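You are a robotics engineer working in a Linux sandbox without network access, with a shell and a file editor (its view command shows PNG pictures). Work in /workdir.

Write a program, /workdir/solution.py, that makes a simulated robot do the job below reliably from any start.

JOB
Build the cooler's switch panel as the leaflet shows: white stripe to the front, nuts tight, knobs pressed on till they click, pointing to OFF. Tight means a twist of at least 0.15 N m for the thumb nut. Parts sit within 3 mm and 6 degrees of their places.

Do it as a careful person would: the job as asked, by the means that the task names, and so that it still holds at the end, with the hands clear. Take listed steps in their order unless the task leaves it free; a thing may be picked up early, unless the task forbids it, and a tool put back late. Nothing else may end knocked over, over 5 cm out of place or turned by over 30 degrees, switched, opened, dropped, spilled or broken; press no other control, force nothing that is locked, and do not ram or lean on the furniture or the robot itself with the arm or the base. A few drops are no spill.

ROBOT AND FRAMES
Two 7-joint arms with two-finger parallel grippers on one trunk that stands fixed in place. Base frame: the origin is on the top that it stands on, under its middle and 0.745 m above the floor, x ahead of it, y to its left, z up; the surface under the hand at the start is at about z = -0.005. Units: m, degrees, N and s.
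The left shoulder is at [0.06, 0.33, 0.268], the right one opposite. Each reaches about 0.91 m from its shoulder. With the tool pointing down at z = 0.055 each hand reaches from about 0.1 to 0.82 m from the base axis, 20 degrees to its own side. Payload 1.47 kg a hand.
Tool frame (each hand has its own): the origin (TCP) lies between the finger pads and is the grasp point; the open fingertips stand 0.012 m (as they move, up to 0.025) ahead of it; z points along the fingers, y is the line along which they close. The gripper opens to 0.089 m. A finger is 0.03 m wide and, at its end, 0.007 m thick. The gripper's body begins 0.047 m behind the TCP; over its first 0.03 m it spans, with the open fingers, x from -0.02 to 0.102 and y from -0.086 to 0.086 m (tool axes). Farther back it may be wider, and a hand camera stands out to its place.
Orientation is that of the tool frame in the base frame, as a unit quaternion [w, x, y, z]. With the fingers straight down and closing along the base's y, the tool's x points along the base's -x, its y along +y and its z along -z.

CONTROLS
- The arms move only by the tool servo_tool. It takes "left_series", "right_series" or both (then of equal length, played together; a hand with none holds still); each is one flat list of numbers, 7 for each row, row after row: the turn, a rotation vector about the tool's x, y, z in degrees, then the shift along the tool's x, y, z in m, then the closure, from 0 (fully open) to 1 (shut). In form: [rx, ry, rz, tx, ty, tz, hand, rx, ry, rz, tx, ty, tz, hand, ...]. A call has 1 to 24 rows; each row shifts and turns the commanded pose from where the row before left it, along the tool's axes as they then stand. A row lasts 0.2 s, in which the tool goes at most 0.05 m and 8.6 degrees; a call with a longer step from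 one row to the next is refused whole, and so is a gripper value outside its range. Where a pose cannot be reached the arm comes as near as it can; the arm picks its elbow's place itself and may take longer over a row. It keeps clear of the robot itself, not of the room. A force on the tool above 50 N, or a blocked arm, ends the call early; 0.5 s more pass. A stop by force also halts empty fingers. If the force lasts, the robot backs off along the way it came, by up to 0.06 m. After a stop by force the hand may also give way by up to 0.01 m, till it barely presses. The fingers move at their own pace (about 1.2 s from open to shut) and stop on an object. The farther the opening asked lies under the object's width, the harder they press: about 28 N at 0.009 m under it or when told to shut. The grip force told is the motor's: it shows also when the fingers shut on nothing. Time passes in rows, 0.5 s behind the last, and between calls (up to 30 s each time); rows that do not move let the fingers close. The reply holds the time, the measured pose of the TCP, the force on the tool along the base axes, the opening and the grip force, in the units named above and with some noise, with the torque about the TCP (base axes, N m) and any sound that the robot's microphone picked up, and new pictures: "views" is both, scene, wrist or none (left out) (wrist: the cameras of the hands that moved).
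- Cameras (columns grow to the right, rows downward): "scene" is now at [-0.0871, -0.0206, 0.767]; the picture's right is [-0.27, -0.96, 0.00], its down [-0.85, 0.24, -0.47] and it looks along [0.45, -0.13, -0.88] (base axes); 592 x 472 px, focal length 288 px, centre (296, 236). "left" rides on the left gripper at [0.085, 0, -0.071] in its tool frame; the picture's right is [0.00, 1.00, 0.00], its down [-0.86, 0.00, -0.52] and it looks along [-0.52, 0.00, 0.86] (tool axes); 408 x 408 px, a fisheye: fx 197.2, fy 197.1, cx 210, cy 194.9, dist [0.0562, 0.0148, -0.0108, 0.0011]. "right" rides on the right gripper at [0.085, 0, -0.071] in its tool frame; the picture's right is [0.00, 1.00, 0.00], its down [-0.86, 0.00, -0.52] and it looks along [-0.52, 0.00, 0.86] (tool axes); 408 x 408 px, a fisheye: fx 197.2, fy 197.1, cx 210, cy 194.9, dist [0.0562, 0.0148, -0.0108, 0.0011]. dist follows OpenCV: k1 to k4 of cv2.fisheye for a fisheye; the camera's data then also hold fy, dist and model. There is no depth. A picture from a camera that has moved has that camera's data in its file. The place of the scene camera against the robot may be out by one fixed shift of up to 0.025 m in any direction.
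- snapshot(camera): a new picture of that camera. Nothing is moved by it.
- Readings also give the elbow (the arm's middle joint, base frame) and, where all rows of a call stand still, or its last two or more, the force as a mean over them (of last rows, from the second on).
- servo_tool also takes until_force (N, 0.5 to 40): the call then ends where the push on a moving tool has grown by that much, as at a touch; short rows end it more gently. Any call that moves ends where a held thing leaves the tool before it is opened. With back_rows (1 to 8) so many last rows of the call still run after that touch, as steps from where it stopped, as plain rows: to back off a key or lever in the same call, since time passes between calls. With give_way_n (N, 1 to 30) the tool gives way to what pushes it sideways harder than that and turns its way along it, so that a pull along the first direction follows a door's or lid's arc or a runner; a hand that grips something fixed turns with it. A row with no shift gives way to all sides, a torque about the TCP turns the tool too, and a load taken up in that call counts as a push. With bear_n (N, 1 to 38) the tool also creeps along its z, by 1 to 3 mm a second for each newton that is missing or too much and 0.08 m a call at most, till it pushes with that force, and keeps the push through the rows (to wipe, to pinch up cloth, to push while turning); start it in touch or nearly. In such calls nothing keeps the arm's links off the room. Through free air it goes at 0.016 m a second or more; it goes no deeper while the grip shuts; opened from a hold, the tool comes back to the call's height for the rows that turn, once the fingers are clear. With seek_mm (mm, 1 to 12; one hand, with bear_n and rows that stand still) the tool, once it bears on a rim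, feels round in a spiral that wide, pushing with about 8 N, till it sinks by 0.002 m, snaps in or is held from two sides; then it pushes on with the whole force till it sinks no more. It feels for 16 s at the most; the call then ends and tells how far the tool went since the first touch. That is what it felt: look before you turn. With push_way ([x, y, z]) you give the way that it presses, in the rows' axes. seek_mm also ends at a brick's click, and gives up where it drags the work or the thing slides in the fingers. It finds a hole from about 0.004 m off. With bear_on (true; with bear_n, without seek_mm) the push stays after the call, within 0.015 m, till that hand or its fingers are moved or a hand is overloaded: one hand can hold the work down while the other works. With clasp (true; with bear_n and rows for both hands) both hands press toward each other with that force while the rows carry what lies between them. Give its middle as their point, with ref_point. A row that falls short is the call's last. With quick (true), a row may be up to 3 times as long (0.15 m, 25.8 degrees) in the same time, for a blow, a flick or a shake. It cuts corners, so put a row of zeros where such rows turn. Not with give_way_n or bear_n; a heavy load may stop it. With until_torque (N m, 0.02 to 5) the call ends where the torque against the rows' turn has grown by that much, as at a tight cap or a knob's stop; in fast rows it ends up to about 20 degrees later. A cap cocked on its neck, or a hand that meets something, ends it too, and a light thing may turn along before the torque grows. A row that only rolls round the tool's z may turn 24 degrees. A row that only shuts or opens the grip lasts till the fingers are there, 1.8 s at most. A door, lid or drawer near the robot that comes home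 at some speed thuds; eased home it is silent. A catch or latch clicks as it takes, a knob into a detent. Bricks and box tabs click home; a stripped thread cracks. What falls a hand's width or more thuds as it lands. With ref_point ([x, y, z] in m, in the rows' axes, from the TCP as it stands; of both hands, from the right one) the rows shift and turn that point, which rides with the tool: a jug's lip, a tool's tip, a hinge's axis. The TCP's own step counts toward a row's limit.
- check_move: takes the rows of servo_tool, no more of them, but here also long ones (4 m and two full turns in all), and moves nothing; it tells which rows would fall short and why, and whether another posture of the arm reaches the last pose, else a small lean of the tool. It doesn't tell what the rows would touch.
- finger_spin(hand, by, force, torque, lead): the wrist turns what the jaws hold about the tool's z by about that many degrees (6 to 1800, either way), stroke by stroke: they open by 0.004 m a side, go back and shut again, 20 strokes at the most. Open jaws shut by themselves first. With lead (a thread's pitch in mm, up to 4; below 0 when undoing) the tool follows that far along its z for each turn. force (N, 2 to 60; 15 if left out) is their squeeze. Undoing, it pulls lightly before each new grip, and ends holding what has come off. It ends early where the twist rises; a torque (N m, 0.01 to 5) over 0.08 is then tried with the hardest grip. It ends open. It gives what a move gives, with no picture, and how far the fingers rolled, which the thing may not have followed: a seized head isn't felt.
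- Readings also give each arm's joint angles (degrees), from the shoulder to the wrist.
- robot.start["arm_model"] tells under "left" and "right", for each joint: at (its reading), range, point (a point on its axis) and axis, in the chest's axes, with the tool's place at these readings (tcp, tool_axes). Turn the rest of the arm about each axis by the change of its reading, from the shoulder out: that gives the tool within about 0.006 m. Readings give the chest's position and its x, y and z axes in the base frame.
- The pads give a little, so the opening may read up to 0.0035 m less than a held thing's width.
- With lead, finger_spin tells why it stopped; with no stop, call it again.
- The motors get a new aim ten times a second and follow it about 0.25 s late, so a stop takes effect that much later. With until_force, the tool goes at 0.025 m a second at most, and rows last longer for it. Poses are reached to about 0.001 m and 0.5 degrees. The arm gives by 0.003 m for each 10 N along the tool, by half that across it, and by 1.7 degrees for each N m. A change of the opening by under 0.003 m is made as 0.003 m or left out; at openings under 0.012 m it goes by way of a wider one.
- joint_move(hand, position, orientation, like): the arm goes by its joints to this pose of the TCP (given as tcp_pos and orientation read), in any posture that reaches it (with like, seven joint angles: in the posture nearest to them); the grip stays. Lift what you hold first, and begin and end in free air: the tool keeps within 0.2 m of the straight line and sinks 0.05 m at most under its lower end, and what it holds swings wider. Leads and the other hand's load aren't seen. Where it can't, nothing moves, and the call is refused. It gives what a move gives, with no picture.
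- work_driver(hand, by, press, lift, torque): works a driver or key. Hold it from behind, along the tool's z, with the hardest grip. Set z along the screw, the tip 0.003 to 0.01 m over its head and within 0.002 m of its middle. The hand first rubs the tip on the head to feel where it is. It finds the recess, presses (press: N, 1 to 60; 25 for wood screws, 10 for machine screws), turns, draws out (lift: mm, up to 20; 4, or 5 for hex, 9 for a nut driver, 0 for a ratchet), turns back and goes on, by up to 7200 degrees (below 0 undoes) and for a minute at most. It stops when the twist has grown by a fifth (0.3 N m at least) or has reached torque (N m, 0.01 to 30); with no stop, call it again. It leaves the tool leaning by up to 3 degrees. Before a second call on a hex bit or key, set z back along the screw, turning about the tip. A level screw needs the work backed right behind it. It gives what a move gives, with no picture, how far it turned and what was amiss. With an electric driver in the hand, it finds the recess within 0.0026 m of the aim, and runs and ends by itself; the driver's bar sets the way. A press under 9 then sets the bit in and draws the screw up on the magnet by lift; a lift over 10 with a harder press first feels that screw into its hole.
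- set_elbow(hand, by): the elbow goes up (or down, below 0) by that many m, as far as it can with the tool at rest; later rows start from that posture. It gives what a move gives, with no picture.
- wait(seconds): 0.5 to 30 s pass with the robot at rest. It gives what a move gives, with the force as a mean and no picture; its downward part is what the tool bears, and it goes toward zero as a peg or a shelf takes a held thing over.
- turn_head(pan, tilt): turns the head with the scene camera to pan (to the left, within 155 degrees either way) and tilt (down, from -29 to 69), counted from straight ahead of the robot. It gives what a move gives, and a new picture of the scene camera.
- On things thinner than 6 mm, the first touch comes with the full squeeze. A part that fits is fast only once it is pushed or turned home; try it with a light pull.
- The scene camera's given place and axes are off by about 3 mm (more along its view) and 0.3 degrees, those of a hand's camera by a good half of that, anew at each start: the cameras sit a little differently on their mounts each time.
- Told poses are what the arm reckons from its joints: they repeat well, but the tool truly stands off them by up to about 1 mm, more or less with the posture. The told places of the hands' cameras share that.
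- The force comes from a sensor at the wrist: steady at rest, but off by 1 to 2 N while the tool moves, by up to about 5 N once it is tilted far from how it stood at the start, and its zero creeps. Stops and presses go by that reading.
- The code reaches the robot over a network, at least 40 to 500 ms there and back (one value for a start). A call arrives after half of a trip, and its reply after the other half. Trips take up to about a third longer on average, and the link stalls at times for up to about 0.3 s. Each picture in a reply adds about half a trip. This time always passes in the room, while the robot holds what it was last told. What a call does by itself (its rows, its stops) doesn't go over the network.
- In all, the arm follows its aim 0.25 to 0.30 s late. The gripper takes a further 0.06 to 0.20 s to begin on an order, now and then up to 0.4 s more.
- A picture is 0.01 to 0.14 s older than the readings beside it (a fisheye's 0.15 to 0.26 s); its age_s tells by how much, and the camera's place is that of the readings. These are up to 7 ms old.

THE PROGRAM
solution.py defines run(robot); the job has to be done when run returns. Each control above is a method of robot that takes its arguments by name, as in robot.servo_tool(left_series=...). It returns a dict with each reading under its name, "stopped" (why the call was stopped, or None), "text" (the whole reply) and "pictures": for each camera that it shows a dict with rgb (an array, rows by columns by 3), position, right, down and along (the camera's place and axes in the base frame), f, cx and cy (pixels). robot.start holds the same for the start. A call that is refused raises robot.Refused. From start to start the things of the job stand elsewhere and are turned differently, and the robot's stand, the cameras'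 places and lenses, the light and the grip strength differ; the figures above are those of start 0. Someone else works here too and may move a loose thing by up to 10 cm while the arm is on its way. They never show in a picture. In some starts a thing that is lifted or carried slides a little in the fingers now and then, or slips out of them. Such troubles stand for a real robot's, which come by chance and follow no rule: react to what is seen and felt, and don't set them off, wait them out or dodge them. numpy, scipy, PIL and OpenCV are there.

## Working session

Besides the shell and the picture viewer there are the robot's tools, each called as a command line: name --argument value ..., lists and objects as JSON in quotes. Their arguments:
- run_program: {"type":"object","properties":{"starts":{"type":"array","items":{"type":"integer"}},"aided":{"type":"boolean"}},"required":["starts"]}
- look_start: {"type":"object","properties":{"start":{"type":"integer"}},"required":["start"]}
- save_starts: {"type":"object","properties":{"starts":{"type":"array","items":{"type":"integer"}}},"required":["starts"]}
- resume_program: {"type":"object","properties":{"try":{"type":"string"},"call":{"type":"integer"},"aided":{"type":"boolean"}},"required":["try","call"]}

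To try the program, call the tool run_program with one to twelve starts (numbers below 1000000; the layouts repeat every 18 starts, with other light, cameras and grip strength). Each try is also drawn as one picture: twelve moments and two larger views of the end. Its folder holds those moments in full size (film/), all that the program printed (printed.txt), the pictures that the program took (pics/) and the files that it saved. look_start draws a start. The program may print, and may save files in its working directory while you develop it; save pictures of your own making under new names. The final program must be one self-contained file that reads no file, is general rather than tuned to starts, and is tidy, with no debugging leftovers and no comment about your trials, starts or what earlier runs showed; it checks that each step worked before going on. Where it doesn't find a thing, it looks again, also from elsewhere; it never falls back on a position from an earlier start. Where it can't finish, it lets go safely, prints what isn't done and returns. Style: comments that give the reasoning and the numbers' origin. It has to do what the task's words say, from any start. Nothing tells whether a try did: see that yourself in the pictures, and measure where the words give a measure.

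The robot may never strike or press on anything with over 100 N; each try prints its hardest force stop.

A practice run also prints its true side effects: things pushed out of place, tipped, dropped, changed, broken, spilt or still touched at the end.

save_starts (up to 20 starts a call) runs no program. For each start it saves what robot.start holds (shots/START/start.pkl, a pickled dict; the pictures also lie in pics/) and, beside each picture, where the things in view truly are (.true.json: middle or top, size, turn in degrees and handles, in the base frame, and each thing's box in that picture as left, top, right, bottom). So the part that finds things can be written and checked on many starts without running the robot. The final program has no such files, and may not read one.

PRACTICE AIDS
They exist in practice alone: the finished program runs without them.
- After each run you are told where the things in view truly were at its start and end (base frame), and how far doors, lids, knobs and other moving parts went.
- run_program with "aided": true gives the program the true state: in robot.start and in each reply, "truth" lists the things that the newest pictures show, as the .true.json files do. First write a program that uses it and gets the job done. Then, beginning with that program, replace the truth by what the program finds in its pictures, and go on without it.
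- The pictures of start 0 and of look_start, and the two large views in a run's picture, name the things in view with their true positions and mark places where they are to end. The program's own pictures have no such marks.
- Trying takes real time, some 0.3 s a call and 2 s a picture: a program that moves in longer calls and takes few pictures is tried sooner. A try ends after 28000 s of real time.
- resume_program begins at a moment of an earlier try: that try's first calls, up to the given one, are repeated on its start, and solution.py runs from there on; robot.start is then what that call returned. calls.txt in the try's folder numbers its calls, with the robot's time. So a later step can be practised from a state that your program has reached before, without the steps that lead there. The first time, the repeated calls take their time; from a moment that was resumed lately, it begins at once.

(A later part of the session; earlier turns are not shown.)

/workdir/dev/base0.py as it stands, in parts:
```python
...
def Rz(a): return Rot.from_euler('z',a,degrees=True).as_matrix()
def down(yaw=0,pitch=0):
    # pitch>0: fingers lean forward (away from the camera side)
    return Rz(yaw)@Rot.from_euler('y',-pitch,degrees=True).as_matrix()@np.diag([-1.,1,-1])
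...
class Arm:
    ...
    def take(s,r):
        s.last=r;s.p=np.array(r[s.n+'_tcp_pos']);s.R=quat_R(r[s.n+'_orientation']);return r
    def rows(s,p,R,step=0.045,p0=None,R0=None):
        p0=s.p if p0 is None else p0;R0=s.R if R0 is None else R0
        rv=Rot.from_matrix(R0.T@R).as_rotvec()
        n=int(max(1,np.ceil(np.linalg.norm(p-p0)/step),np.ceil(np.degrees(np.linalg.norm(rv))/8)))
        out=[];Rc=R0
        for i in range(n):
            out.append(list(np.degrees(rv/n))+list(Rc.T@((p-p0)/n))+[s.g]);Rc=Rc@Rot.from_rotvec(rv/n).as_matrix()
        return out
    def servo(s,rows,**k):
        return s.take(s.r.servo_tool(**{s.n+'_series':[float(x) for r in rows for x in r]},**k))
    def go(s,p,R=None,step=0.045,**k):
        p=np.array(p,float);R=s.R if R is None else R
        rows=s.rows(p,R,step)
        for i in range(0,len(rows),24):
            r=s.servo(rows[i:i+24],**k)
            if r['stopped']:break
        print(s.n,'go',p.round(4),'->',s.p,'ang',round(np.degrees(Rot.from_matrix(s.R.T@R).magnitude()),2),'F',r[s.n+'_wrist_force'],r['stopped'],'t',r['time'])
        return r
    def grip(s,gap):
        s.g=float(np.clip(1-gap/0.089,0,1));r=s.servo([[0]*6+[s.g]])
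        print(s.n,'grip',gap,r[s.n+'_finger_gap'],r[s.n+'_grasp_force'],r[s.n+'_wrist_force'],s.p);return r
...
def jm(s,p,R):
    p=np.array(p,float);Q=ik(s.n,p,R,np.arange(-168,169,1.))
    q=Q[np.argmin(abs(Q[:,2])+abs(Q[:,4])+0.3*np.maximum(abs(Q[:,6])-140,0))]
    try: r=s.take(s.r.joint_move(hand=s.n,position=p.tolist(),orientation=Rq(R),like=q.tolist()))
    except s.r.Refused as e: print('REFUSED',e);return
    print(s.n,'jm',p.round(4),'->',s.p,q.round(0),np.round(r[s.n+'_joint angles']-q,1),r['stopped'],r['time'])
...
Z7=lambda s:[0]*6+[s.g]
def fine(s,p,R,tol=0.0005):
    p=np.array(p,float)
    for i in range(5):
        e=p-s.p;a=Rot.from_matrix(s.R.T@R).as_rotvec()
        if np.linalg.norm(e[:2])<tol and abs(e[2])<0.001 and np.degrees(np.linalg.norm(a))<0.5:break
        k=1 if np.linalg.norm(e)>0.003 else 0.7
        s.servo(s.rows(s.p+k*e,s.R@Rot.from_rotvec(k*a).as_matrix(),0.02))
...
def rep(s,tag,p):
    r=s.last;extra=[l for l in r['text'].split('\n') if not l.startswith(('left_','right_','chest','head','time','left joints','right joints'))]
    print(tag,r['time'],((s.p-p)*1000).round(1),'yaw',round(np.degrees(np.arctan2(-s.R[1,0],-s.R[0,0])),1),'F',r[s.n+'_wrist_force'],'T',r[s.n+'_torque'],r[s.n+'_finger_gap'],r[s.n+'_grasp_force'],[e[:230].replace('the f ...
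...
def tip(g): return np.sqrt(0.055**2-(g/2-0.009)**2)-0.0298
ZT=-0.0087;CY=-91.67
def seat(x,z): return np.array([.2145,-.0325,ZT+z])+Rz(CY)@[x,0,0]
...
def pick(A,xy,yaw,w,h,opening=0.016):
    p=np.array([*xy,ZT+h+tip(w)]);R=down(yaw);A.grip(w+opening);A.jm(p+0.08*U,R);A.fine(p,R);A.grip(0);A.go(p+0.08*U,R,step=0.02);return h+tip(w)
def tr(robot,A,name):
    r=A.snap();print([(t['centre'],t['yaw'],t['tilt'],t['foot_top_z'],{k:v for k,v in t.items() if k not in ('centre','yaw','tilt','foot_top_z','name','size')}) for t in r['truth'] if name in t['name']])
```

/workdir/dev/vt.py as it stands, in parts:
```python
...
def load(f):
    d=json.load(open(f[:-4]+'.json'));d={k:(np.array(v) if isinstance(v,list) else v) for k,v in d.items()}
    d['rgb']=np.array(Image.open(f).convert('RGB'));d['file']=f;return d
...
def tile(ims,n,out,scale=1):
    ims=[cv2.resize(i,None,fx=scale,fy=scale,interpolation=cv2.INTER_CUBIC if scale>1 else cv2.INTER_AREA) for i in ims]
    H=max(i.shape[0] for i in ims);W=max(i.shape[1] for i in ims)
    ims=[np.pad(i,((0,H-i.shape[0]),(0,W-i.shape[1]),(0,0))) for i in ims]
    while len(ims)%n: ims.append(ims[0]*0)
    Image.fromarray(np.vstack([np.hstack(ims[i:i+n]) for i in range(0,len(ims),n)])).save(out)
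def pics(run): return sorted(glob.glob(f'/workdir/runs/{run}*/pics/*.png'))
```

```bash
cd /workdir/dev; grep -vE " go | jm " ../runs/007*/printed.txt | head -52 | cut -c1-170; tail -1 ../runs/007*/calls.txt
```

```text
left grip 0.046 0.0461 0.0 [-0.2, 0.1, -0.1] [0.3983 0.2356 0.3247]
left grip 0 0.0299 27.1 [0.2, 0.0, 0.3] [0.3344 0.2927 0.0252]
blue hover 19.6 [-0.1 -1.  14.4] yaw 178.1 F [0.0, 0.1, -0.1] T [-0.02, -0.01, -0.01] 0.0299 28.4 []
 touch 21.9 [ 0.3 -1.2 -0.1] yaw 178.2 F [0.0, 0.3, 0.7] T [-0.01, -0.02, -0.01] 0.0299 27.8 ['stopped in row 9 (left hand): ']
 bear 23.7 [ 0.5 -1.3 -0.1] yaw 178.2 F [0.4, 1.0, 7.1] T [0.1, 0.1, 0.0] 0.0299 27.9 []
blue hover 27.7 [-0.1 -1.4 14.1] yaw 178.2 F [0.2, 0.0, -0.1] T [0.0, 0.02, -0.02] 0.0299 27.6 []
 touch 29.6 [-0.1 -1.4  6.3] yaw 178.2 F [0.0, 0.0, -0.1] T [-0.01, 0.0, -0.01] 0.0299 28.1 ['stopped in row 6 (left hand): ']
 bear 31.4 [-0.1 -1.7 -0.1] yaw 178.3 F [-0.8, 3.0, 6.5] T [0.14, 0.14, 0.02] 0.0299 27.2 []
blue hover 34.6 [ 1.5 -0.5 13.8] yaw 178.3 F [-0.1, 0.1, -0.2] T [-0.03, -0.02, -0.01] 0.0299 27.7 []
 touch 36.4 [ 1.1 -0.2  5.8] yaw 178.3 F [-0.1, 0.2, -0.2] T [-0.03, -0.01, -0.01] 0.0299 27.6 ['stopped in row 6 (left hand): ']
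 bear 38.2 [ 1.2 -0.7  0. ] yaw 178.3 F [-1.2, 1.9, 5.9] T [0.13, 0.04, 0.02] 0.0299 28.0 []
blue hover 40.6 [ 0.2 -0.2 13.6] yaw 178.4 F [0.1, 0.1, -0.3] T [-0.02, 0.01, -0.01] 0.0299 28.2 []
 touch 43.0 [ 0.4 -0.5 -0.2] yaw 178.3 F [0.3, -0.1, 0.6] T [-0.02, 0.01, -0.01] 0.0299 28.4 ['stopped in row 9 (left hand): ']
 bear 44.8 [ 0.7 -0.8 -0.2] yaw 178.4 F [0.1, 0.9, 6.9] T [0.11, 0.0, -0.02] 0.0299 28.0 []
left grip 0.038 0.038 0.1 [0.3, 0.2, 0.0] [0.2171 0.0389 0.0359]
[([0.221, 0.039, 0.022], -92.0, 0, [0.002, 0.042], {})]
left grip 0.046 0.0461 0.0 [0.0, -0.1, 0.0] [0.2165 0.0393 0.1126]
left grip 0 0.0 20.1 [0.2, 0.1, 0.0] [0.3564 0.3499 0.0254]
black hover 62.4 [-0.4  0.  13.8] yaw 178.4 F [0.0, 0.2, 0.2] T [-0.03, 0.0, -0.01] 0.0 20.1 []
 touch 65.0 [-0.4 -0.2 -2. ] yaw 178.4 F [0.3, 0.5, 0.8] T [-0.02, 0.03, -0.01] 0.0 22.7 ['stopped in row 10 (left hand): ']
 bear 66.8 [-0.2 -0.6 -2.1] yaw 178.3 F [-1.5, 2.2, 9.4] T [0.06, 0.22, -0.03] 0.0 21.8 []
left grip 0.038 0.038 0.1 [0.3, 0.0, 0.1] [ 0.2143 -0.033   0.034 ]
[([0.325, 0.417, 0.011], -75.0, 0, [-0.009, 0.031], {})]
left grip 0.041999999999999996 0.042 0.1 [0.2, 0.3, -0.2] [ 0.2142 -0.0319  0.1106]
left grip 0 0.0261 28.3 [0.6, -0.4, 0.9] [0.3651 0.1672 0.0255]
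yellow hover 85.0 [-0.  -0.7 14.2] yaw -91.6 F [-0.3, 0.0, -0.2] T [0.0, -0.05, 0.0] 0.0261 28.2 []
 touch 87.5 [ 0.2 -0.5 -0.1] yaw -91.5 F [0.0, 0.1, 0.6] T [-0.03, 0.0, 0.01] 0.0261 28.3 ['stopped in row 10 (left hand): ']
 bear 89.3 [ 0.5 -1.  -0.2] yaw -91.6 F [-1.0, 1.3, 5.7] T [0.0, 0.06, 0.02] 0.0261 27.7 []
left grip 0.034 0.0339 0.1 [0.0, 0.3, 0.0] [ 0.2129 -0.1054  0.0362]
[([0.217, -0.106, 0.022], -92.0, 0, [0.002, 0.042], {})]
left grip 0.028999999999999998 0.0287 0.0 [0.0, 0.5, -0.4] [ 0.2133 -0.1045  0.1125]
left grip 0 0.0128 28.2 [0.0, 0.3, 0.0] [0.2342 0.1843 0.0318]
fuse hover 105.8 [ 0.5 -0.  14.3] yaw -91.6 F [-0.1, -0.2, -0.1] T [0.03, -0.01, 0.0] 0.0128 28.2 []
 touch 108.2 [0.  0.2 0.3] yaw -91.6 F [0.2, -0.1, 0.6] T [0.0, 0.01, 0.0] 0.0128 27.8 ['stopped in row 9 (left hand): ']
 bear 110.1 [ 0.5 -0.9  0.3] yaw -91.7 F [-1.1, 2.9, 8.8] T [-0.01, 0.13, -0.02] 0.0128 28.4 []
left grip 0.020999999999999998 0.0209 0.0 [-0.2, 0.1, 0.3] [ 0.2139 -0.0693  0.0426]
[([0.214, -0.069, 0.018], 4.0, 0, [0.002, 0.034], {})]
left grip 0.028 0.0275 0.1 [0.0, 0.0, -0.3] [ 0.2135 -0.0683  0.1188]
REFUSED it found no way there; nothing moved
left grip 0 0.0119 27.8 [-0.1, 0.1, 0.0] [0.2236 0.2681 0.0293]
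lamp hover 134.3 [-0.  -1.2 13.9] yaw -91.8 F [0.0, 0.0, 0.1] T [0.0, 0.01, 0.01] 0.0119 28.2 []
 touch 136.0 [ 0.2 -0.9  7.7] yaw -91.8 F [0.0, 0.2, 0.7] T [-0.01, 0.01, -0.01] 0.0119 28.0 ['stopped in row 5 (left hand): ']
 bear 137.8 [ 0.7 -2.   7.8] yaw -91.8 F [-0.2, 1.8, 9.1] T [0.07, 0.05, -0.01] 0.0119 28.2 []
lamp hover 140.2 [-0.  -2.4 14.2] yaw -91.5 F [0.0, 0.2, -0.3] T [-0.03, -0.01, 0.0] 0.0119 27.2 []
 touch 141.9 [-0.1 -2.5  7.7] yaw -91.5 F [0.1, 0.2, 0.3] T [-0.01, 0.02, 0.0] 0.0119 28.2 ['stopped in row 6 (left hand): ']
 bear 143.7 [ 0.1 -3.   7.6] yaw -91.5 F [-0.7, 1.6, 8.6] T [0.09, -0.07, 0.01] 0.0119 28.4 []
lamp hover 145.3 [ 1.2 -0.1 14.6] yaw -91.5 F [-0.1, 0.0, -0.5] T [0.0, -0.01, -0.01] 0.0119 27.5 []
 touch 146.9 [ 1.4 -0.2  7.7] yaw -91.5 F [0.0, 0.2, 0.6] T [-0.01, 0.0, 0.0] 0.0119 28.1 ['stopped in row 5 (left hand): ']
 bear 148.7 [ 1.5 -1.2  7.8] yaw -91.5 F [0.0, 1.0, 6.1] T [0.0, 0.0, -0.01] 0.0119 27.8 []
lamp hover 151.4 [ 0.1 -0.4 13.5] yaw -91.9 F [-0.1, 0.2, -0.2] T [-0.03, -0.01, -0.01] 0.0119 27.9 []
 touch 153.1 [ 0.2 -0.9  7.6] yaw -91.9 F [-0.1, 0.2, 0.6] T [0.0, 0.01, 0.0] 0.0119 27.6 ['stopped in row 6 (left hand): ']
 bear 154.9 [ 0.7 -1.5  7.7] yaw -91.9 F [-0.3, 1.0, 6.3] T [0.02, -0.07, 0.0] 0.0119 27.8 []
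156 231.9 s joint_move
```

```bash
cd /workdir/dev; grep -A32 "bear 154.9" ../runs/007*/printed.txt | head -18 | cut -c1-200;  grep -E " jm |REF" ../runs/007*/printed.txt | cut -c1-170; python3 -c "
from vt import *
P=[load(f) for f in pics('007')][3:];print(len(P))
tile([p['rgb'][130:310,70:350][::-1,::-1] for p in P[3:]],5,'/tmp/b.png',1.3)
"
```

```text
 bear 154.9 [ 0.7 -1.5  7.7] yaw -91.9 F [-0.3, 1.0, 6.3] T [0.02, -0.07, 0.0] 0.0119 27.8 []
left grip 0.02 0.0197 0.1 [-0.1, 0.1, 0.0] [0.2162 0.0021 0.0491]
left go [0.2162 0.0021 0.1291] -> [0.2153 0.0032 0.1257] ang 0.27 F [-0.1, 0.2, -0.3] None t 158.1
[([0.216, 0.0, 0.027], -62.0, 6, [0.01, 0.043], {})]
left grip 0.052 0.0516 0.0 [0.0, -0.1, -0.2] [0.2151 0.0032 0.1255]
left jm [0.2992 0.2242 0.1078] -> [0.2993 0.2245 0.1074] [ 23. -32.   0. 167.   0.  44.  47.] [-1.   0.1  0.8 -0.   0.8 -0.1 -0.7] None 162.5
left grip 0 0.036 28.3 [-0.2, 0.2, 0.3] [0.299  0.224  0.0276]
left go [0.2992 0.2242 0.1078] -> [0.2996 0.2239 0.1084] ang 0.36 F [0.2, -0.1, -0.3] None t 167.0
left jm [0.2177 0.0775 0.1188] -> [0.2174 0.0775 0.1182] [ 57. -24.   1. 160.   0.  44. 146.] [ 0.6  0.  -0.5  0.1 -0.6 -0.1  0.4] None 169.8
capac hover 175.1 [-1.3  0.8 10.9] yaw -91.9 F [-0.3, 0.0, -0.6] T [-0.01, -0.04, 0.0] 0.0368 28.2 []
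 touch 177.3 [-0.8  0.8  0.6] yaw -91.9 F [-0.1, -0.4, 0.4] T [0.04, -0.03, 0.0] 0.0368 28.2 ['stopped in row 8 (left hand): ']
 bear 179.1 [-0.3  0.1 -1.1] yaw -91.9 F [-0.3, -0.4, 6.4] T [0.06, -0.13, 0.0] 0.0365 28.0 []
capac hover 180.8 [ 1.3 -0.1 13.8] yaw -91.9 F [-0.2, -0.1, -0.2] T [0.01, -0.05, -0.01] 0.0365 27.5 []
 touch 182.7 [1.5 0.  4.3] yaw -91.9 F [0.0, 0.0, 0.2] T [-0.03, -0.04, 0.0] 0.0365 27.9 ['stopped in row 6 (left hand): ']
 bear 184.5 [ 2.3 -1.4  4.1] yaw -91.9 F [-1.0, 0.8, 7.1] T [-0.01, -0.16, 0.01] 0.0365 27.8 []
capac hover 186.9 [-0.2 -0.2 14.1] yaw -91.8 F [-0.3, 0.2, -0.5] T [-0.03, -0.06, 0.01] 0.0365 28.3 []
 touch 189.5 [ 0.2 -0.4 -1.8] yaw -91.9 F [-0.1, -0.2, 0.1] T [-0.03, -0.03, 0.0] 0.0365 27.6 ['stopped in row 10 (left hand): ']
 bear 191.3 [ 0.7 -2.  -3.9] yaw -91.5 F [-1.6, -1.2, 6.7] T [-0.01, -0.14, -0.01] 0.0365 28.0 []
right jm [ 0.15 -0.7   0.3 ] -> [ 0.1495 -0.6999  0.3   ] [-75. -19.  -1. 124.  -0.  75.  14.] [ 2.2 -0.2 -1.9  0.2 -0.6 -0.3  0.7] None 5.3
left jm [0.3344 0.2927 0.1052] -> [0.3338 0.2927 0.1051] [  8. -27.  -0. 165.  -0.  42. -13.] [ 0.8 -0.2 -1.   0.1 -0.4 -0.   0.1] None 10.2
left jm [0.2166 0.0395 0.1162] -> [0.216  0.0394 0.1163] [ 62. -17.   0. 154.   0.  42.  60.] [-2.4 -0.1  2.7  0.1  0.9  0.  -0.7] None 17.4
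left jm [0.3566 0.3496 0.1052] -> [0.3564 0.3498 0.1048] [ -5. -22.   1. 161.   1.  41.  12.] [ 0.3  0.2 -0.5 -0.  -0.2  0.1  0. ] None 51.3
left jm [ 0.2145 -0.0325  0.1162] -> [ 0.215  -0.032   0.1164] [ 64.  -4.   3. 142.   0.  42.  65.] [-4.  -0.2  3.9  0.2  0.6 -0.2 -0.5] None 59.3
left jm [0.3657 0.1673 0.1054] -> [0.3663 0.1671 0.1058] [ 30. -12.  -2. 152.  -1.  40. 117.] [ 2.9  0.1 -2.9 -0.3 -0.9  0.3  0.7] None 72.9
left jm [ 0.2124 -0.1045  0.1164] -> [ 0.2135 -0.1043  0.1163] [ 71.   7.  -0. 128.   0.  45. 159.] [-2.3 -0.   2.2  0.1 -0.6 -0.2  0.5] None 79.7
left jm [0.2341 0.1846 0.1114] -> [0.2341 0.1852 0.1115] [ 40. -43.  -0. 173.  -0.  50. 130.] [ 0.1  0.  -0.2  0.  -0.2  0.2  0.1] None 95.2
left jm [ 0.2135 -0.0685  0.1224] -> [ 0.2132 -0.0691  0.1226] [ 87.   1. -18. 135.   0.  44. 157.] [-7.1 -0.1  7.  -0.1 -0.2 -0.1  0.2] None 101.2
REFUSED it found no way there; nothing moved
left jm [0.2155 0.0035 0.1214] -> [0.2156 0.0037 0.121 ] [ 65. -11.  -1. 148.  -0.  43. 153.] [ 0.2 -0.  -0.1  0.1 -0.1 -0.1  0.1] None 132.8
left jm [0.2992 0.2242 0.1078] -> [0.2993 0.2245 0.1074] [ 23. -32.   0. 167.   0.  44.  47.] [-1.   0.1  0.8 -0.   0.8 -0.1 -0.7] None 162.5
left jm [0.2177 0.0775 0.1188] -> [0.2174 0.0775 0.1182] [ 57. -24.   1. 160.   0.  44. 146.] [ 0.6  0.  -0.5  0.1 -0.6 -0.1  0.4] None 169.8
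left jm [ 0.3614 -0.0565  0.1007] -> [ 0.3604 -0.0566  0.1011] [ 54.  14.  -2. 122.   1.  44. 144.] [-3.9  0.1  4.1 -0.1 -1.2  0.3  0.7] None 198.5
left jm [ 0.2145 -0.0325  0.1117] -> [ 0.2152 -0.0333  0.1122] [ 64.  -4.   3. 142.   0.  41. 155.] [-2.8  0.2  2.8 -0.4  0.2  0.3  0. ] None 207.1
left jm [0.15 0.7  0.3 ] -> [0.1493 0.7004 0.3005] [-75. -19.  -1. 124.  -0.  75.  14.] [ 2.2 -0.1 -1.9 -0.  -0.6 -0.1  0.3] None 231.9
24
```

View /tmp/b.png

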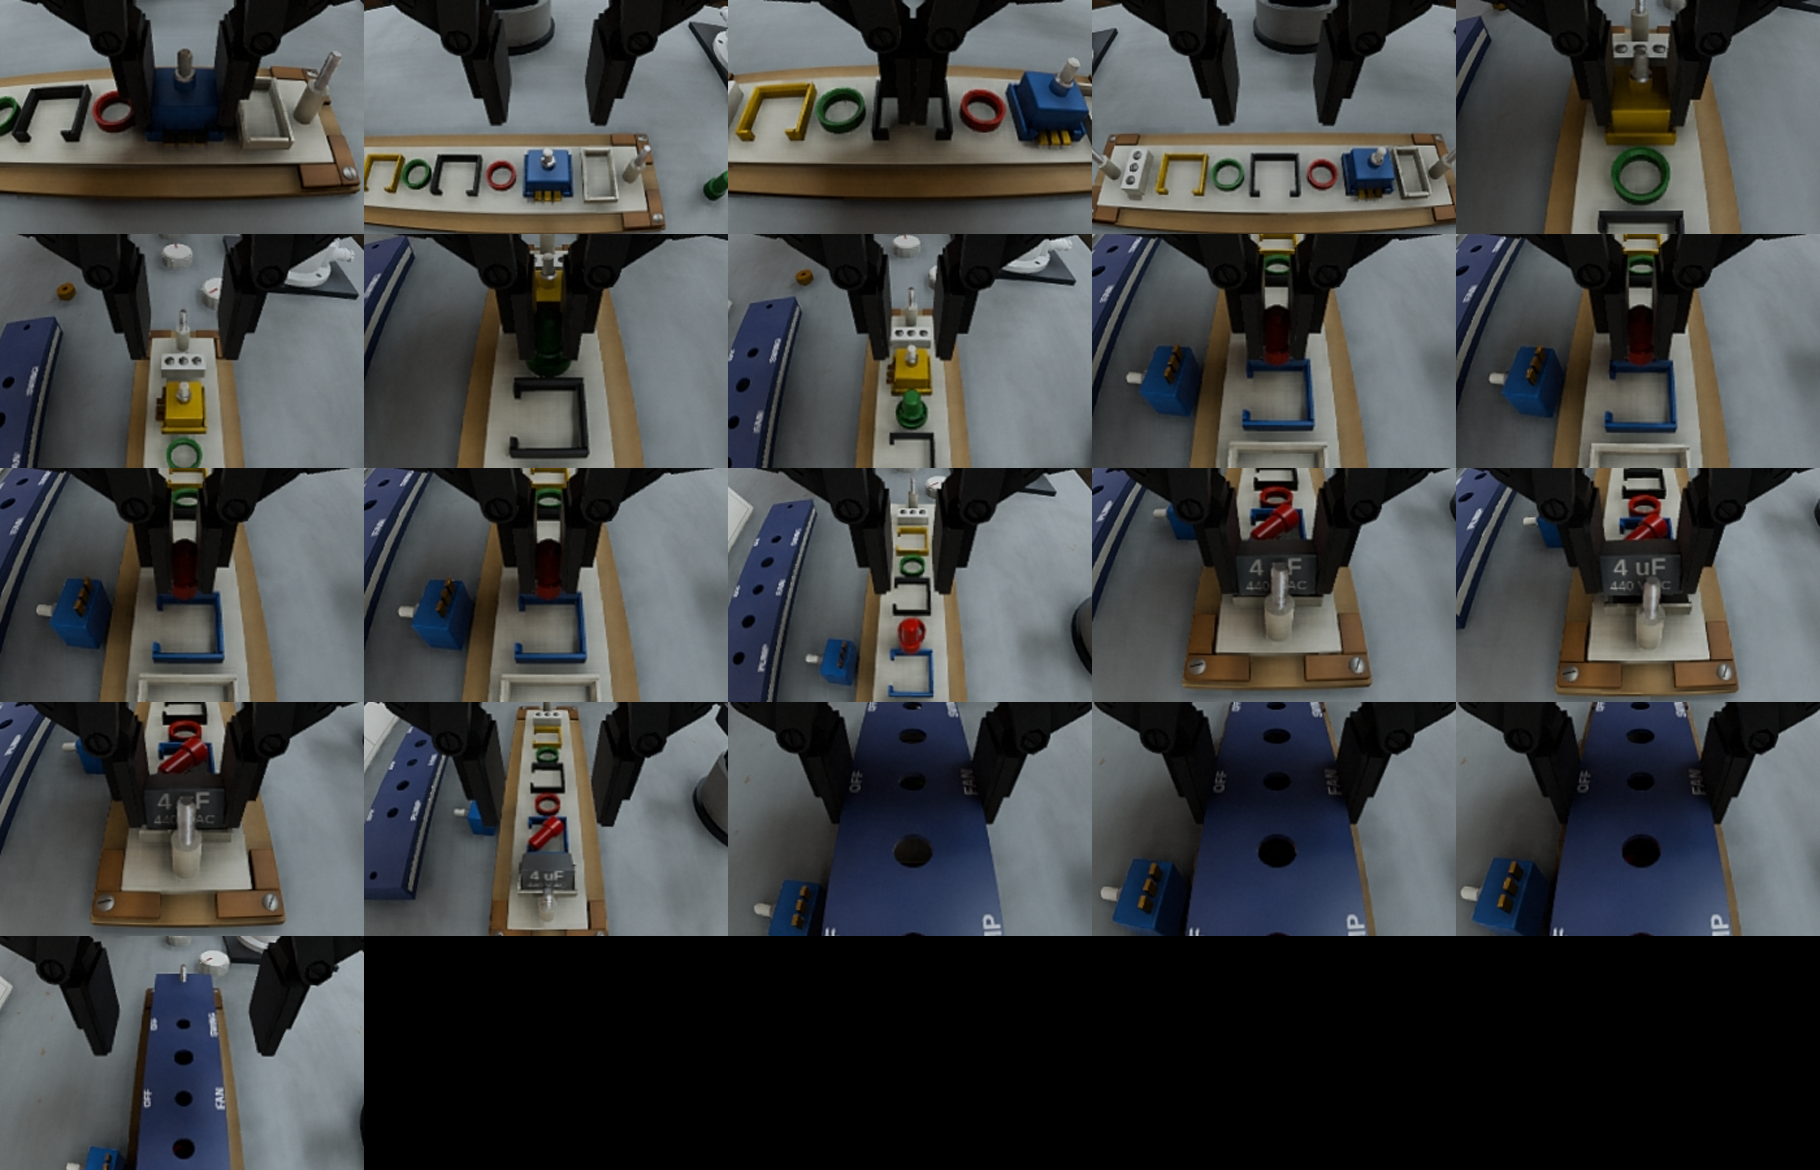

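```bash
cd /workdir/dev; cat > e6.py <<'E'
def run(robot):
    L=Arm(robot,'left');R=Arm(robot,'right')
    R.go([0.3,-0.1,0.3]);R.jm([0.15,-0.7,0.3],down(90))
    p=seat(0,0.12);L.jm(p,down(CY-90));rng=np.random.default_rng(0)
    for amp,n in ((0.003,1),(0.01,1),(0.01,10)):
        for i in range(6):
            d=np.r_[rng.choice([-1,1],3)*amp*200,rng.choice([-1,1],3)*amp,0]
            R1=Rot.from_rotvec(np.radians(d[:3])).as_matrix()
            L.servo([d]+L.rows(np.zeros(3),np.eye(3),amp*1.7321/n+1e-6,d[3:6],R1));print('wig',amp,n,np.sign(d[3:6]),((L.p-p)*1000).round(1),L.last['left_joint angles'])
    for name,xy,yaw,pyaw,w,h,x in (('blue',(.3344,.2927),-110.9-90,CY-90,.03,.009,-.072),('yellow',(.3657,.1673),-91.5,CY,.026,.009,.072),
         ('fuse',(.2341,.1846),-90,CY,.013,.015,.036),('capac',(.2992,.2242),23.4+180,CY,.036,.0135,-.110),('plate',(.3614,-.0565),-87.6,CY,.058,.008,0)):
        d=pick(L,xy,yaw,w,h);p=seat(x,0.011+d);Rm=down(pyaw);up=0.03 if name=='plate' else 0.018
        L.jm(p+0.08*U,Rm)
        for off in {'fuse':[(1,0),(0,-1.5),(-1,1)],'capac':[(0,0),(1,0),(0,1.5),(0,0)]}.get(name,[(0,0)]):
            o=Rz(CY)@[off[0]/1000,off[1]/1000,0];L.fine(p+o+up*U,Rm);L.rep(name+' hover',p)
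            L.servo([[0,0,0,0,0,0.002,1]]*int(up/0.002+3),until_force=3);L.rep(' touch',p)
            L.servo([Z7(L)]*6,bear_n=5,views='wrist',**({'seek_mm':2.5} if name=='fuse' else {}));L.rep(' bear',p)
            if name in('fuse','capac'):L.servo([[0,0,0,0,0,-0.0015,1]]);L.rep(' ease',p)
        L.grip(w+0.008);L.go(L.p+0.08*U,Rm,step=0.02);tr(robot,L,name)
    L.jm([0.15,0.7,0.3],down(-90));A=R
    for xy,x,off in (((.348,-.2664),.137,0),((.3086,-.3802),-.137,0.001)):
        d=pick(A,xy,180,.022,.004);p=seat(x,0.055+d);Rm=down(-120);A.jm(p+0.06*U,Rm);A.fine(p+0.006*U+[off,0,0],Rm);A.rep('nut hover',p)
        A.servo([[0,0,0,0,0,0.002,1]]*15,until_force=3);A.rep(' touch',p)
        A.servo([Z7(A)]*6,bear_n=4,views='wrist');A.rep(' bear',p)
        for i in range(4):
            A.take(robot.finger_spin(hand='right',by=720 if i==0 else 1800,lead=1.0,torque=0.2));A.rep(' spin',p);tr(robot,A,'nut')
            if 'twist' in A.last['text']:break
        A.grip(0.034);A.go(A.p+0.06*U,step=0.02)
    for xy,yaw,x,off in (((.213,-.332),-174,.072,0),((.2206,-.4151),-95,-.072,0.001)):
        gy=180 if off==0 else 150;pp=np.array([*xy,ZT+0.003+tip(.039)]);A.grip(0.055);A.jm(pp+[0.08,0,0.08],down(gy));A.go(pp+0.08*U);A.fine(pp,down(gy));A.grip(0);A.go(pp+0.08*U);A.go(pp+[0.08,0,0.1])
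        p=seat(x,0.051+0.003+tip(.039));Rm=down(gy+CY-yaw);A.jm(p+0.06*U,Rm);A.fine(p+0.006*U+[off,0,0],Rm);A.rep('knob hover',p)
        A.servo([[0,0,0,0,0,0.002,1]]*12,until_force=3);A.rep(' touch',p)
        for f in (5,12,20,30,38):
            A.servo([Z7(A)]*6,bear_n=f);A.rep(' bear',p)
        A.servo([[0,0,0,0,0,-0.01,1]]);A.rep(' ease',p)
        A.grip(0.05);A.go(A.p+0.06*U,step=0.02);tr(robot,A,'knob')
E
cat base0.py e6.py > ../solution.py; echo "print('.'*3000)" >/dev/null; cat >> ../solution.py <<'E'
    print(' '*2600)
E
```

```text
(no output)
```

run_program --starts '[12]' --aided true

```text
start 12: the program ran to its end; ended at 624 s after 212 calls; force stops 0; side effects: none; picture: runs/008_start12/film.png
truly, at the start (base frame, m): blue switch middle [0.338, 0.291, 0.011], turned -111.0 degrees; black switch middle [0.36, 0.351, 0.011], turned -73.0 degrees; yellow switch middle [0.369, 0.167, 0.011], turned -92.0 degrees; capacitor middle [0.299, 0.224, 0.001], turned 23.0 degrees; pilot lamp middle [0.223, 0.268, 0.006], turned 134.0 degrees; fuse holder middle [0.234, 0.185, 0.007], turned 6.0 degrees; face plate middle [0.361, -0.056, 0.004], turned -88.0 degrees; thumb nut middle [0.347, -0.266, -0.002], turned 10.0 degrees; thumb nut middle [0.308, -0.38, -0.002], turned 3.0 degrees; pointer knob middle [0.167, -0.25, 0.0], turned -49.0 degrees; pointer knob middle [0.212, -0.332, 0.0], turned -174.0 degrees; pointer knob middle [0.22, -0.415, 0.0], turned -95.0 degrees; panel leaflet middle [0.547, -0.027, 0.124], turned -90.0 degrees; panel chassis middle [0.214, -0.033, 0.021], turned -92.0 degrees
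truly, at the end (base frame, m): blue switch middle [0.222, 0.041, 0.022], turned -92.0 degrees; black switch middle [0.36, 0.351, 0.011], turned -73.0 degrees; yellow switch middle [0.217, -0.104, 0.022], turned -92.0 degrees; pilot lamp middle [0.223, 0.268, 0.006], turned 134.0 degrees; fuse holder middle [0.214, -0.067, 0.018], turned 7.0 degrees; face plate middle [0.216, -0.032, 0.015], turned -92.0 degrees; thumb nut middle [0.211, -0.168, 0.035], turned 57.0 degrees; thumb nut middle [0.219, 0.105, 0.035], turned -102.0 degrees; pointer knob middle [0.167, -0.25, 0.0], turned -49.0 degrees; pointer knob middle [0.212, -0.332, 0.0], turned -174.0 degrees; pointer knob middle [0.218, 0.041, 0.04], turned -102.0 degrees; panel chassis middle [0.215, -0.032, 0.021], turned -92.0 degrees; panel leaflet middle [0.547, -0.027, 0.124], turned -90.0 degrees
```

```bash
cd /workdir/dev; grep -vE " go | jm | grip 0\." ../runs/008*/printed.txt | cut -c1-400
```

```text
wig 0.003 1 [-1. -1. -1.] [ 0.4  0.5 -0.2] [57.1, -3.7, 9.9, 142.3, 0.6, 41.4, 64.7]
wig 0.003 1 [1. 1. 1.] [ 0.2 -0.1  0.3] [57.0, -4.1, 9.9, 142.7, 1.0, 40.9, 64.4]
wig 0.003 1 [1. 1. 1.] [-0.3  0.4 -0.1] [57.0, -4.0, 10.0, 142.7, 0.9, 41.0, 64.7]
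wig 0.003 1 [ 1.  1. -1.] [0.2 0.  0.4] [56.9, -3.8, 10.1, 142.2, 0.6, 41.5, 65.1]
wig 0.003 1 [-1.  1.  1.] [-0.1  0.1  0.1] [56.9, -3.8, 10.1, 142.3, 0.9, 41.4, 64.6]
wig 0.003 1 [ 1. -1.  1.] [-0.5 -0.1  0.1] [56.8, -3.7, 10.1, 142.3, 1.3, 41.4, 64.4]
wig 0.01 1 [-1. -1. -1.] [ 0.4 -0.2 -0.4] [62.6, -3.7, 4.2, 142.4, 0.6, 41.2, 64.8]
wig 0.01 1 [1. 1. 1.] [0.  0.2 0. ] [62.5, -3.7, 4.4, 142.3, 0.4, 41.5, 65.0]
wig 0.01 1 [-1. -1.  1.] [-0.2  0.  -0.4] [62.4, -3.7, 4.6, 142.4, 0.2, 41.3, 65.1]
wig 0.01 1 [1. 1. 1.] [-0.1  0.2 -0.6] [62.1, -3.6, 4.9, 142.4, 0.3, 41.3, 65.0]
wig 0.01 1 [-1.  1. -1.] [ 0.1 -0.3  0.5] [62.0, -3.8, 5.0, 142.4, 0.4, 41.3, 64.8]
wig 0.01 1 [ 1. -1. -1.] [0.2 0.4 0.3] [61.8, -3.7, 5.2, 142.3, 0.0, 41.5, 65.3]
wig 0.01 10 [ 1. -1.  1.] [0.3 0.4 0.3] [61.5, -3.7, 5.3, 142.2, 0.6, 41.7, 64.7]
wig 0.01 10 [ 1. -1. -1.] [-0.2  0.  -0.6] [61.3, -3.6, 5.7, 142.2, 0.6, 41.5, 64.8]
wig 0.01 10 [-1.  1. -1.] [0.  0.6 0.2] [60.9, -3.7, 5.9, 142.1, 0.6, 41.8, 64.7]
wig 0.01 10 [-1.  1.  1.] [-0.4  0.3  0.3] [60.7, -3.8, 6.2, 142.4, 0.9, 41.4, 64.7]
wig 0.01 10 [ 1. -1.  1.] [-0.5  1.   0. ] [60.4, -4.0, 6.4, 142.6, 0.9, 41.1, 64.7]
wig 0.01 10 [ 1. -1. -1.] [0.  0.6 0.3] [60.1, -3.8, 6.7, 142.4, 0.8, 41.4, 64.5]
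left grip 0 0.0299 27.9 [0.1, -0.1, 0.5] [0.3347 0.2924 0.0252]
blue hover 54.4 [ 0.2 -0.1 17.3] yaw 178.5 F [0.2, -0.2, -0.2] T [0.02, 0.02, -0.01] 0.0299 28.0 []
 touch 57.2 [ 0.3 -0.3  0. ] yaw 178.5 F [0.0, 0.3, 0.9] T [-0.02, 0.02, -0.02] 0.0299 27.6 ['stopped in row 11 (left hand): ']
 bear 59.0 [ 0.6 -1.  -0.1] yaw 178.5 F [-1.0, -0.1, 5.0] T [0.08, 0.09, 0.0] 0.0299 27.9 []
[([0.221, 0.038, 0.022], -92.0, 0, [0.002, 0.042], {})]
left grip 0 0.0261 27.6 [0.3, 0.2, 0.2] [0.365  0.1671 0.0257]
yellow hover 76.4 [-0.  -0.3 17.6] yaw -91.8 F [-0.1, 0.2, -0.4] T [-0.05, -0.01, 0.0] 0.0261 28.1 []
 touch 79.3 [-0.3 -0.1  0.3] yaw -91.8 F [-0.2, 0.1, 0.6] T [0.02, -0.02, 0.01] 0.0261 27.8 ['stopped in row 11 (left hand): ']
 bear 81.1 [-0.1 -1.2  0.2] yaw -91.8 F [0.4, 0.0, 3.6] T [0.06, -0.01, -0.01] 0.0261 28.1 []
[([0.217, -0.106, 0.022], -92.0, 0, [0.002, 0.042], {})]
left grip 0 0.0128 27.9 [0.1, 0.0, -0.1] [0.2339 0.1851 0.0304]
fuse hover 97.7 [-0.2 -0.8 17.4] yaw -91.9 F [0.2, 0.1, 0.0] T [-0.02, 0.02, 0.0] 0.0128 27.8 []
 touch 100.5 [-0.1 -1.1  0.7] yaw -91.9 F [0.1, 0.1, 0.0] T [-0.01, 0.01, 0.0] 0.0128 28.5 ['stopped in row 11 (left hand): ']
 bear 106.7 [-2.4  1.4  0.8] yaw -91.5 F [1.1, 1.1, 1.1] T [0.0, 0.02, -0.01] 0.0128 27.4 ['the left tool went since the first touch: [-0.0024, 0.0024, 0.0001]', 'stopped in row 6 (left hand): it sank and bears again, or is held from two sides; the commanded pose is now the measured one']
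 ease 107.6 [-2.3  1.2  1.9] yaw -91.5 F [1.0, 0.4, -0.4] T [-0.02, 0.0, 0.0] 0.0128 28.1 []
fuse hover 108.4 [-1.4  0.1 18.3] yaw -91.9 F [0.1, -0.2, -0.4] T [0.03, 0.01, 0.0] 0.0128 27.3 []
 touch 110.7 [-1.3 -0.   5.6] yaw -91.9 F [-0.1, -0.2, -0.2] T [0.03, -0.02, 0.0] 0.0128 27.9 ['stopped in row 8 (left hand): ']
 bear 113.6 [-2.  -0.   0.4] yaw -91.9 F [-0.1, 0.1, 0.4] T [-0.02, 0.0, 0.0] 0.0128 28.3 ['the left tool went since the first touch: [-0.0005, 0.0006, -0.0051]', 'stopped in row 6 (left hand): it sank and bears again, or is held from two sides; the commanded pose is now the measured one']
 ease 114.4 [-1.8  0.1  1.3] yaw -91.9 F [-0.1, 0.3, -0.1] T [-0.04, -0.03, 0.0] 0.0128 28.1 []
fuse hover 116.0 [ 0.9  0.9 18.5] yaw -91.9 F [-0.1, 0.0, 0.0] T [-0.01, -0.01, 0.0] 0.0128 27.5 []
 touch 118.2 [0.1 0.2 6.3] yaw -91.9 F [-0.1, 0.0, 0.1] T [0.0, 0.04, 0.02] 0.0128 28.2 ['stopped in row 8 (left hand): ']
 bear 121.3 [0.7 0.3 0.7] yaw -91.8 F [0.2, 0.1, 0.4] T [-0.01, 0.03, 0.01] 0.0128 27.7 ['the left tool went since the first touch: [-0.0007, 0.0003, -0.0056]', 'stopped in row 6 (left hand): it sank and bears again, or is held from two sides; the commanded pose is now the measured one']
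 ease 122.1 [0.5 0.2 1.6] yaw -91.9 F [0.1, -0.1, -0.3] T [0.0, 0.02, 0.01] 0.0128 27.7 []
[([0.214, -0.068, 0.018], 7.0, 0, [0.002, 0.034], {})]
left grip 0 0.036 27.2 [0.0, -0.1, 0.0] [0.2996 0.2241 0.0298]
capac hover 137.5 [ 0.1  0.4 17.3] yaw -91.5 F [-0.1, 0.0, -0.1] T [0.01, -0.01, 0.0] 0.036 28.1 []
 touch 139.7 [0.3 0.  6.4] yaw -91.5 F [0.0, 0.1, -0.5] T [0.02, -0.01, 0.0] 0.036 27.9 ['stopped in row 8 (left hand): ']
 bear 141.5 [0.5 0.  0.2] yaw -91.5 F [-1.4, 2.8, 6.3] T [-0.02, 0.03, -0.04] 0.036 27.6 []
 ease 142.3 [0.5 0.  0.2] yaw -91.5 F [-0.4, 0.5, 0.5] T [-0.04, -0.02, -0.01] 0.036 27.7 []
capac hover 143.9 [ 0.2 -1.3 18.4] yaw -91.4 F [-0.2, 0.1, -0.3] T [-0.01, -0.03, 0.0] 0.036 27.5 []
 touch 145.9 [ 0.4 -1.5  8.3] yaw -91.4 F [-0.1, 0.2, 0.6] T [-0.01, 0.02, -0.01] 0.036 27.8 ['stopped in row 7 (left hand): ']
 bear 147.7 [ 1.  -2.4  8.3] yaw -91.5 F [0.6, 0.0, 4.1] T [-0.06, 0.05, 0.0] 0.036 28.4 []
 ease 148.5 [ 0.3 -1.8  8.4] yaw -91.3 F [0.5, -0.4, 2.6] T [-0.07, 0.03, 0.01] 0.036 27.6 []
capac hover 152.5 [ 1.1 -0.7 17.6] yaw -91.8 F [0.0, 0.1, -0.3] T [-0.01, -0.01, -0.01] 0.036 27.7 []
 touch 154.6 [ 1.6 -0.7  7. ] yaw -91.3 F [-0.1, 0.6, -0.2] T [-0.04, 0.04, 0.0] 0.036 27.5 ['stopped in row 8 (left hand): ']
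 bear 156.4 [ 1.6 -0.7  6.9] yaw -91.3 F [-0.9, 1.4, 3.2] T [0.04, -0.01, 0.02] 0.036 28.1 []
 ease 157.2 [ 1.6 -0.7  6.9] yaw -91.3 F [-0.3, 0.4, 0.2] T [-0.01, -0.03, 0.01] 0.036 27.8 []
capac hover 158.8 [ 0.1  0.4 18.5] yaw -91.9 F [0.2, 0.1, -0.4] T [-0.02, 0.03, 0.0] 0.036 27.9 []
 touch 160.9 [0.2 0.  6.8] yaw -91.9 F [0.2, 0.4, -0.1] T [0.04, 0.01, 0.01] 0.036 27.6 ['stopped in row 8 (left hand): ']
 bear 162.7 [0.4 0.4 0.4] yaw -91.8 F [-1.6, 2.5, 6.1] T [0.08, -0.05, 0.04] 0.036 27.8 []
 ease 163.5 [0.4 0.4 0.5] yaw -91.8 F [-0.9, 1.5, 3.3] T [0.08, -0.03, 0.03] 0.036 27.9 []
[([0.218, 0.077, 0.012], 88.0, 0, [0.002, 0.023], {})]
left grip 0 0.058 27.1 [-0.3, 0.4, 0.1] [ 0.3611 -0.0562  0.0209]
plate hover 176.8 [ 0.3 -0.4 30.4] yaw -91.9 F [0.1, 0.1, -0.8] T [-0.02, 0.01, 0.01] 0.058 27.7 []
 touch 180.9 [ 0.4 -0.5  0.1] yaw -91.9 F [-0.6, 0.4, 0.0] T [-0.18, -0.05, -0.05] 0.058 27.6 ['stopped in row 18 (left hand): ']
 bear 182.7 [ 0.5 -0.7  0.1] yaw -91.9 F [-1.0, 1.2, 2.8] T [0.04, -0.03, 0.03] 0.058 27.3 []
[([0.215, -0.033, 0.015], -92.0, 0, [0.002, 0.028], {})]
right grip 0 0.0215 27.9 [0.5, 0.1, 0.6] [ 0.3478 -0.2667  0.02  ]
nut hover 205.7 [-0.2  0.1  5.7] yaw -120.0 F [0.2, 0.1, 0.2] T [-0.03, 0.04, 0.0] 0.0215 28.4 []
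 touch 208.5 [ -0.   -0.5 -12.6] yaw -120.0 F [0.9, -0.1, 0.7] T [0.01, 0.14, -0.01] 0.0215 28.2 ['stopped in row 11 (right hand): ']
 bear 210.3 [  0.1  -0.3 -12.7] yaw -120.0 F [-0.3, -1.1, 3.6] T [-0.02, 0.13, 0.0] 0.0215 27.4 []
 spin 259.9 [  0.2   0.8 -15.3] yaw -120.7 F [0.2, 0.0, 0.1] T [-0.01, 0.04, 0.0] 0.0325 0.1 ['fingers rolled: 720.0', 'strokes: 6']
[([0.211, -0.169, 0.039], 71.0, 0, [0.032, 0.046], {}), ([0.308, -0.38, -0.002], 3.0, 0, [-0.009, 0.005], {})]
 spin 322.8 [ -0.4   1.9 -18.1] yaw 129.4 F [0.2, 0.0, 0.1] T [0.0, 0.05, 0.01] 0.0325 0.1 ['fingers rolled: 1010.0', 'strokes: 7']
[([0.211, -0.169, 0.036], 144.0, 0, [0.029, 0.043], {}), ([0.308, -0.38, -0.002], 3.0, 0, [-0.009, 0.005], {})]
 spin 367.4 [ -1.2   0.4 -20.2] yaw -78.1 F [0.2, 0.1, 0.1] T [-0.02, 0.05, 0.0] 0.0325 0.0 ['fingers rolled: 428.0', 'strokes: 5', 'stopped: the twist at the wrist rose to the torque asked for']
[([0.209, -0.169, 0.035], 57.0, 0, [0.028, 0.042], {}), ([0.308, -0.38, -0.002], 3.0, 0, [-0.009, 0.005], {})]
right grip 0 0.022 27.6 [0.2, 0.0, 0.2] [ 0.3078 -0.3804  0.0204]
nut hover 384.1 [ 0.8 -0.2  6.1] yaw -119.7 F [0.0, -0.1, -0.4] T [0.0, 0.02, 0.0] 0.022 27.6 []
 touch 385.7 [ 1.6 -0.1 -0.2] yaw -119.7 F [0.4, 0.0, 0.6] T [-0.02, 0.08, 0.01] 0.022 26.9 ['stopped in row 6 (right hand): ']
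 bear 387.5 [ 1.7  0.1 -0.2] yaw -119.7 F [-0.3, -1.4, 4.2] T [-0.07, 0.06, 0.01] 0.022 28.1 []
 spin 436.9 [ 0.9  0.5 -9.5] yaw -120.1 F [0.1, -0.1, -0.5] T [0.01, 0.02, 0.0] 0.0339 0.1 ['fingers rolled: 720.0', 'strokes: 6']
[([0.21, -0.169, 0.035], 57.0, 0, [0.028, 0.042], {}), ([0.219, 0.105, 0.039], 61.0, 0, [0.032, 0.046], {})]
 spin 499.8 [ -0.2   0.9 -12.2] yaw 89.2 F [0.5, 0.1, -0.3] T [-0.01, 0.08, -0.01] 0.0328 0.1 ['fingers rolled: 1050.0', 'strokes: 7']
[([0.209, -0.169, 0.035], 57.0, 0, [0.028, 0.042], {}), ([0.218, 0.105, 0.036], 92.0, 0, [0.029, 0.043], {})]
 spin 554.6 [  0.2  -0.1 -13.8] yaw -57.6 F [0.3, -0.3, -0.2] T [0.04, 0.07, -0.01] 0.0336 0.0 ['fingers rolled: 557.0', 'strokes: 6', 'stopped: the twist at the wrist rose to the torque asked for']
[([0.211, -0.17, 0.035], 57.0, 0, [0.028, 0.042], {}), ([0.219, 0.104, 0.035], -102.0, 0, [0.028, 0.042], {})]
right grip 0 0.0 16.9 [0.2, 0.1, -0.1] [ 0.218  -0.3325  0.0651]
knob hover 574.0 [0.2 0.1 6.5] yaw -98.0 F [0.3, -0.1, 0.2] T [0.02, 0.07, -0.01] 0.0 17.3 []
 touch 575.9 [ 0.1 -0.  -3.4] yaw -98.0 F [0.5, -0.3, 0.2] T [0.06, 0.09, -0.01] 0.0 21.9 ['stopped in row 7 (right hand): ']
 bear 577.6 [ 0.4  0.6 -3.3] yaw -98.0 F [-1.2, 0.6, 4.5] T [-0.01, 0.14, -0.01] 0.0 22.2 []
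 bear 579.5 [ 0.9  1.  -3.5] yaw -98.0 F [-2.5, -1.5, 11.1] T [-0.01, 0.15, -0.02] 0.0 21.8 []
 bear 581.3 [ 1.   2.  -3.7] yaw -98.0 F [-2.6, -4.2, 19.7] T [-0.13, 0.14, -0.02] 0.0 22.4 []
 bear 583.1 [ 1.3  2.6 -3.7] yaw -98.0 F [-5.6, -4.8, 27.6] T [-0.18, 0.2, -0.05] 0.0 22.5 []
 bear 584.8 [ 1.3  3.3 -3.8] yaw -98.0 F [-8.5, -8.3, 37.9] T [-0.28, 0.26, -0.03] 0.0 22.0 []
 ease 585.6 [ 1.3  2.4 -3.7] yaw -97.9 F [-0.8, -0.2, 11.4] T [-0.04, 0.05, -0.01] 0.0 21.8 []
[([0.167, -0.25, 0.0], -49.0, 0, [-0.009, 0.009], {}), ([0.212, -0.332, 0.0], -174.0, 0, [-0.009, 0.009], {}), ([0.22, -0.415, 0.0], -95.0, 0, [-0.009, 0.009], {})]
right grip 0 0.0389 28.1 [0.3, -0.2, 0.1] [ 0.2205 -0.4151  0.0188]
knob hover 608.4 [ 0.7 -0.3  6.6] yaw 153.2 F [0.2, 0.0, 0.0] T [-0.01, 0.05, -0.02] 0.0377 27.8 []
 touch 611.4 [  0.6  -0.1 -13.3] yaw 153.2 F [0.5, -0.1, 0.6] T [0.0, 0.1, -0.01] 0.0377 28.1 ['stopped in row 12 (right hand): ']
 bear 613.2 [  1.4   0.6 -13.6] yaw 153.2 F [0.0, 0.1, 4.2] T [-0.05, 0.09, -0.01] 0.0377 28.0 []
 bear 615.0 [  1.3   1.3 -13.9] yaw 153.2 F [0.2, -2.7, 10.8] T [-0.14, 0.1, -0.01] 0.0377 27.6 []
 bear 616.8 [  1.4   1.3 -14.8] yaw 153.2 F [-1.2, -6.5, 19.9] T [-0.26, 0.18, 0.0] 0.0377 28.1 ['heard: snap']
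 bear 618.5 [  1.7   1.4 -14.8] yaw 153.2 F [-2.7, -10.1, 29.0] T [-0.36, 0.24, 0.0] 0.0377 27.9 []
 bear 620.3 [  2.    1.3 -17.5] yaw 153.2 F [-4.3, -13.7, 36.4] T [-0.41, 0.26, 0.03] 0.0377 28.3 []
 ease 621.1 [  1.9   1.1 -17.3] yaw 153.2 F [0.0, -3.2, 12.9] T [-0.18, 0.14, 0.0] 0.0377 27.9 []
[([0.167, -0.25, 0.0], -49.0, 0, [-0.009, 0.009], {}), ([0.212, -0.332, 0.0], -174.0, 0, [-0.009, 0.009], {}), ([0.218, 0.041, 0.04], -102.0, 0, [0.031, 0.049], {})]
                                                                                                                                                                                                                                                                                                                                                                                                                
```

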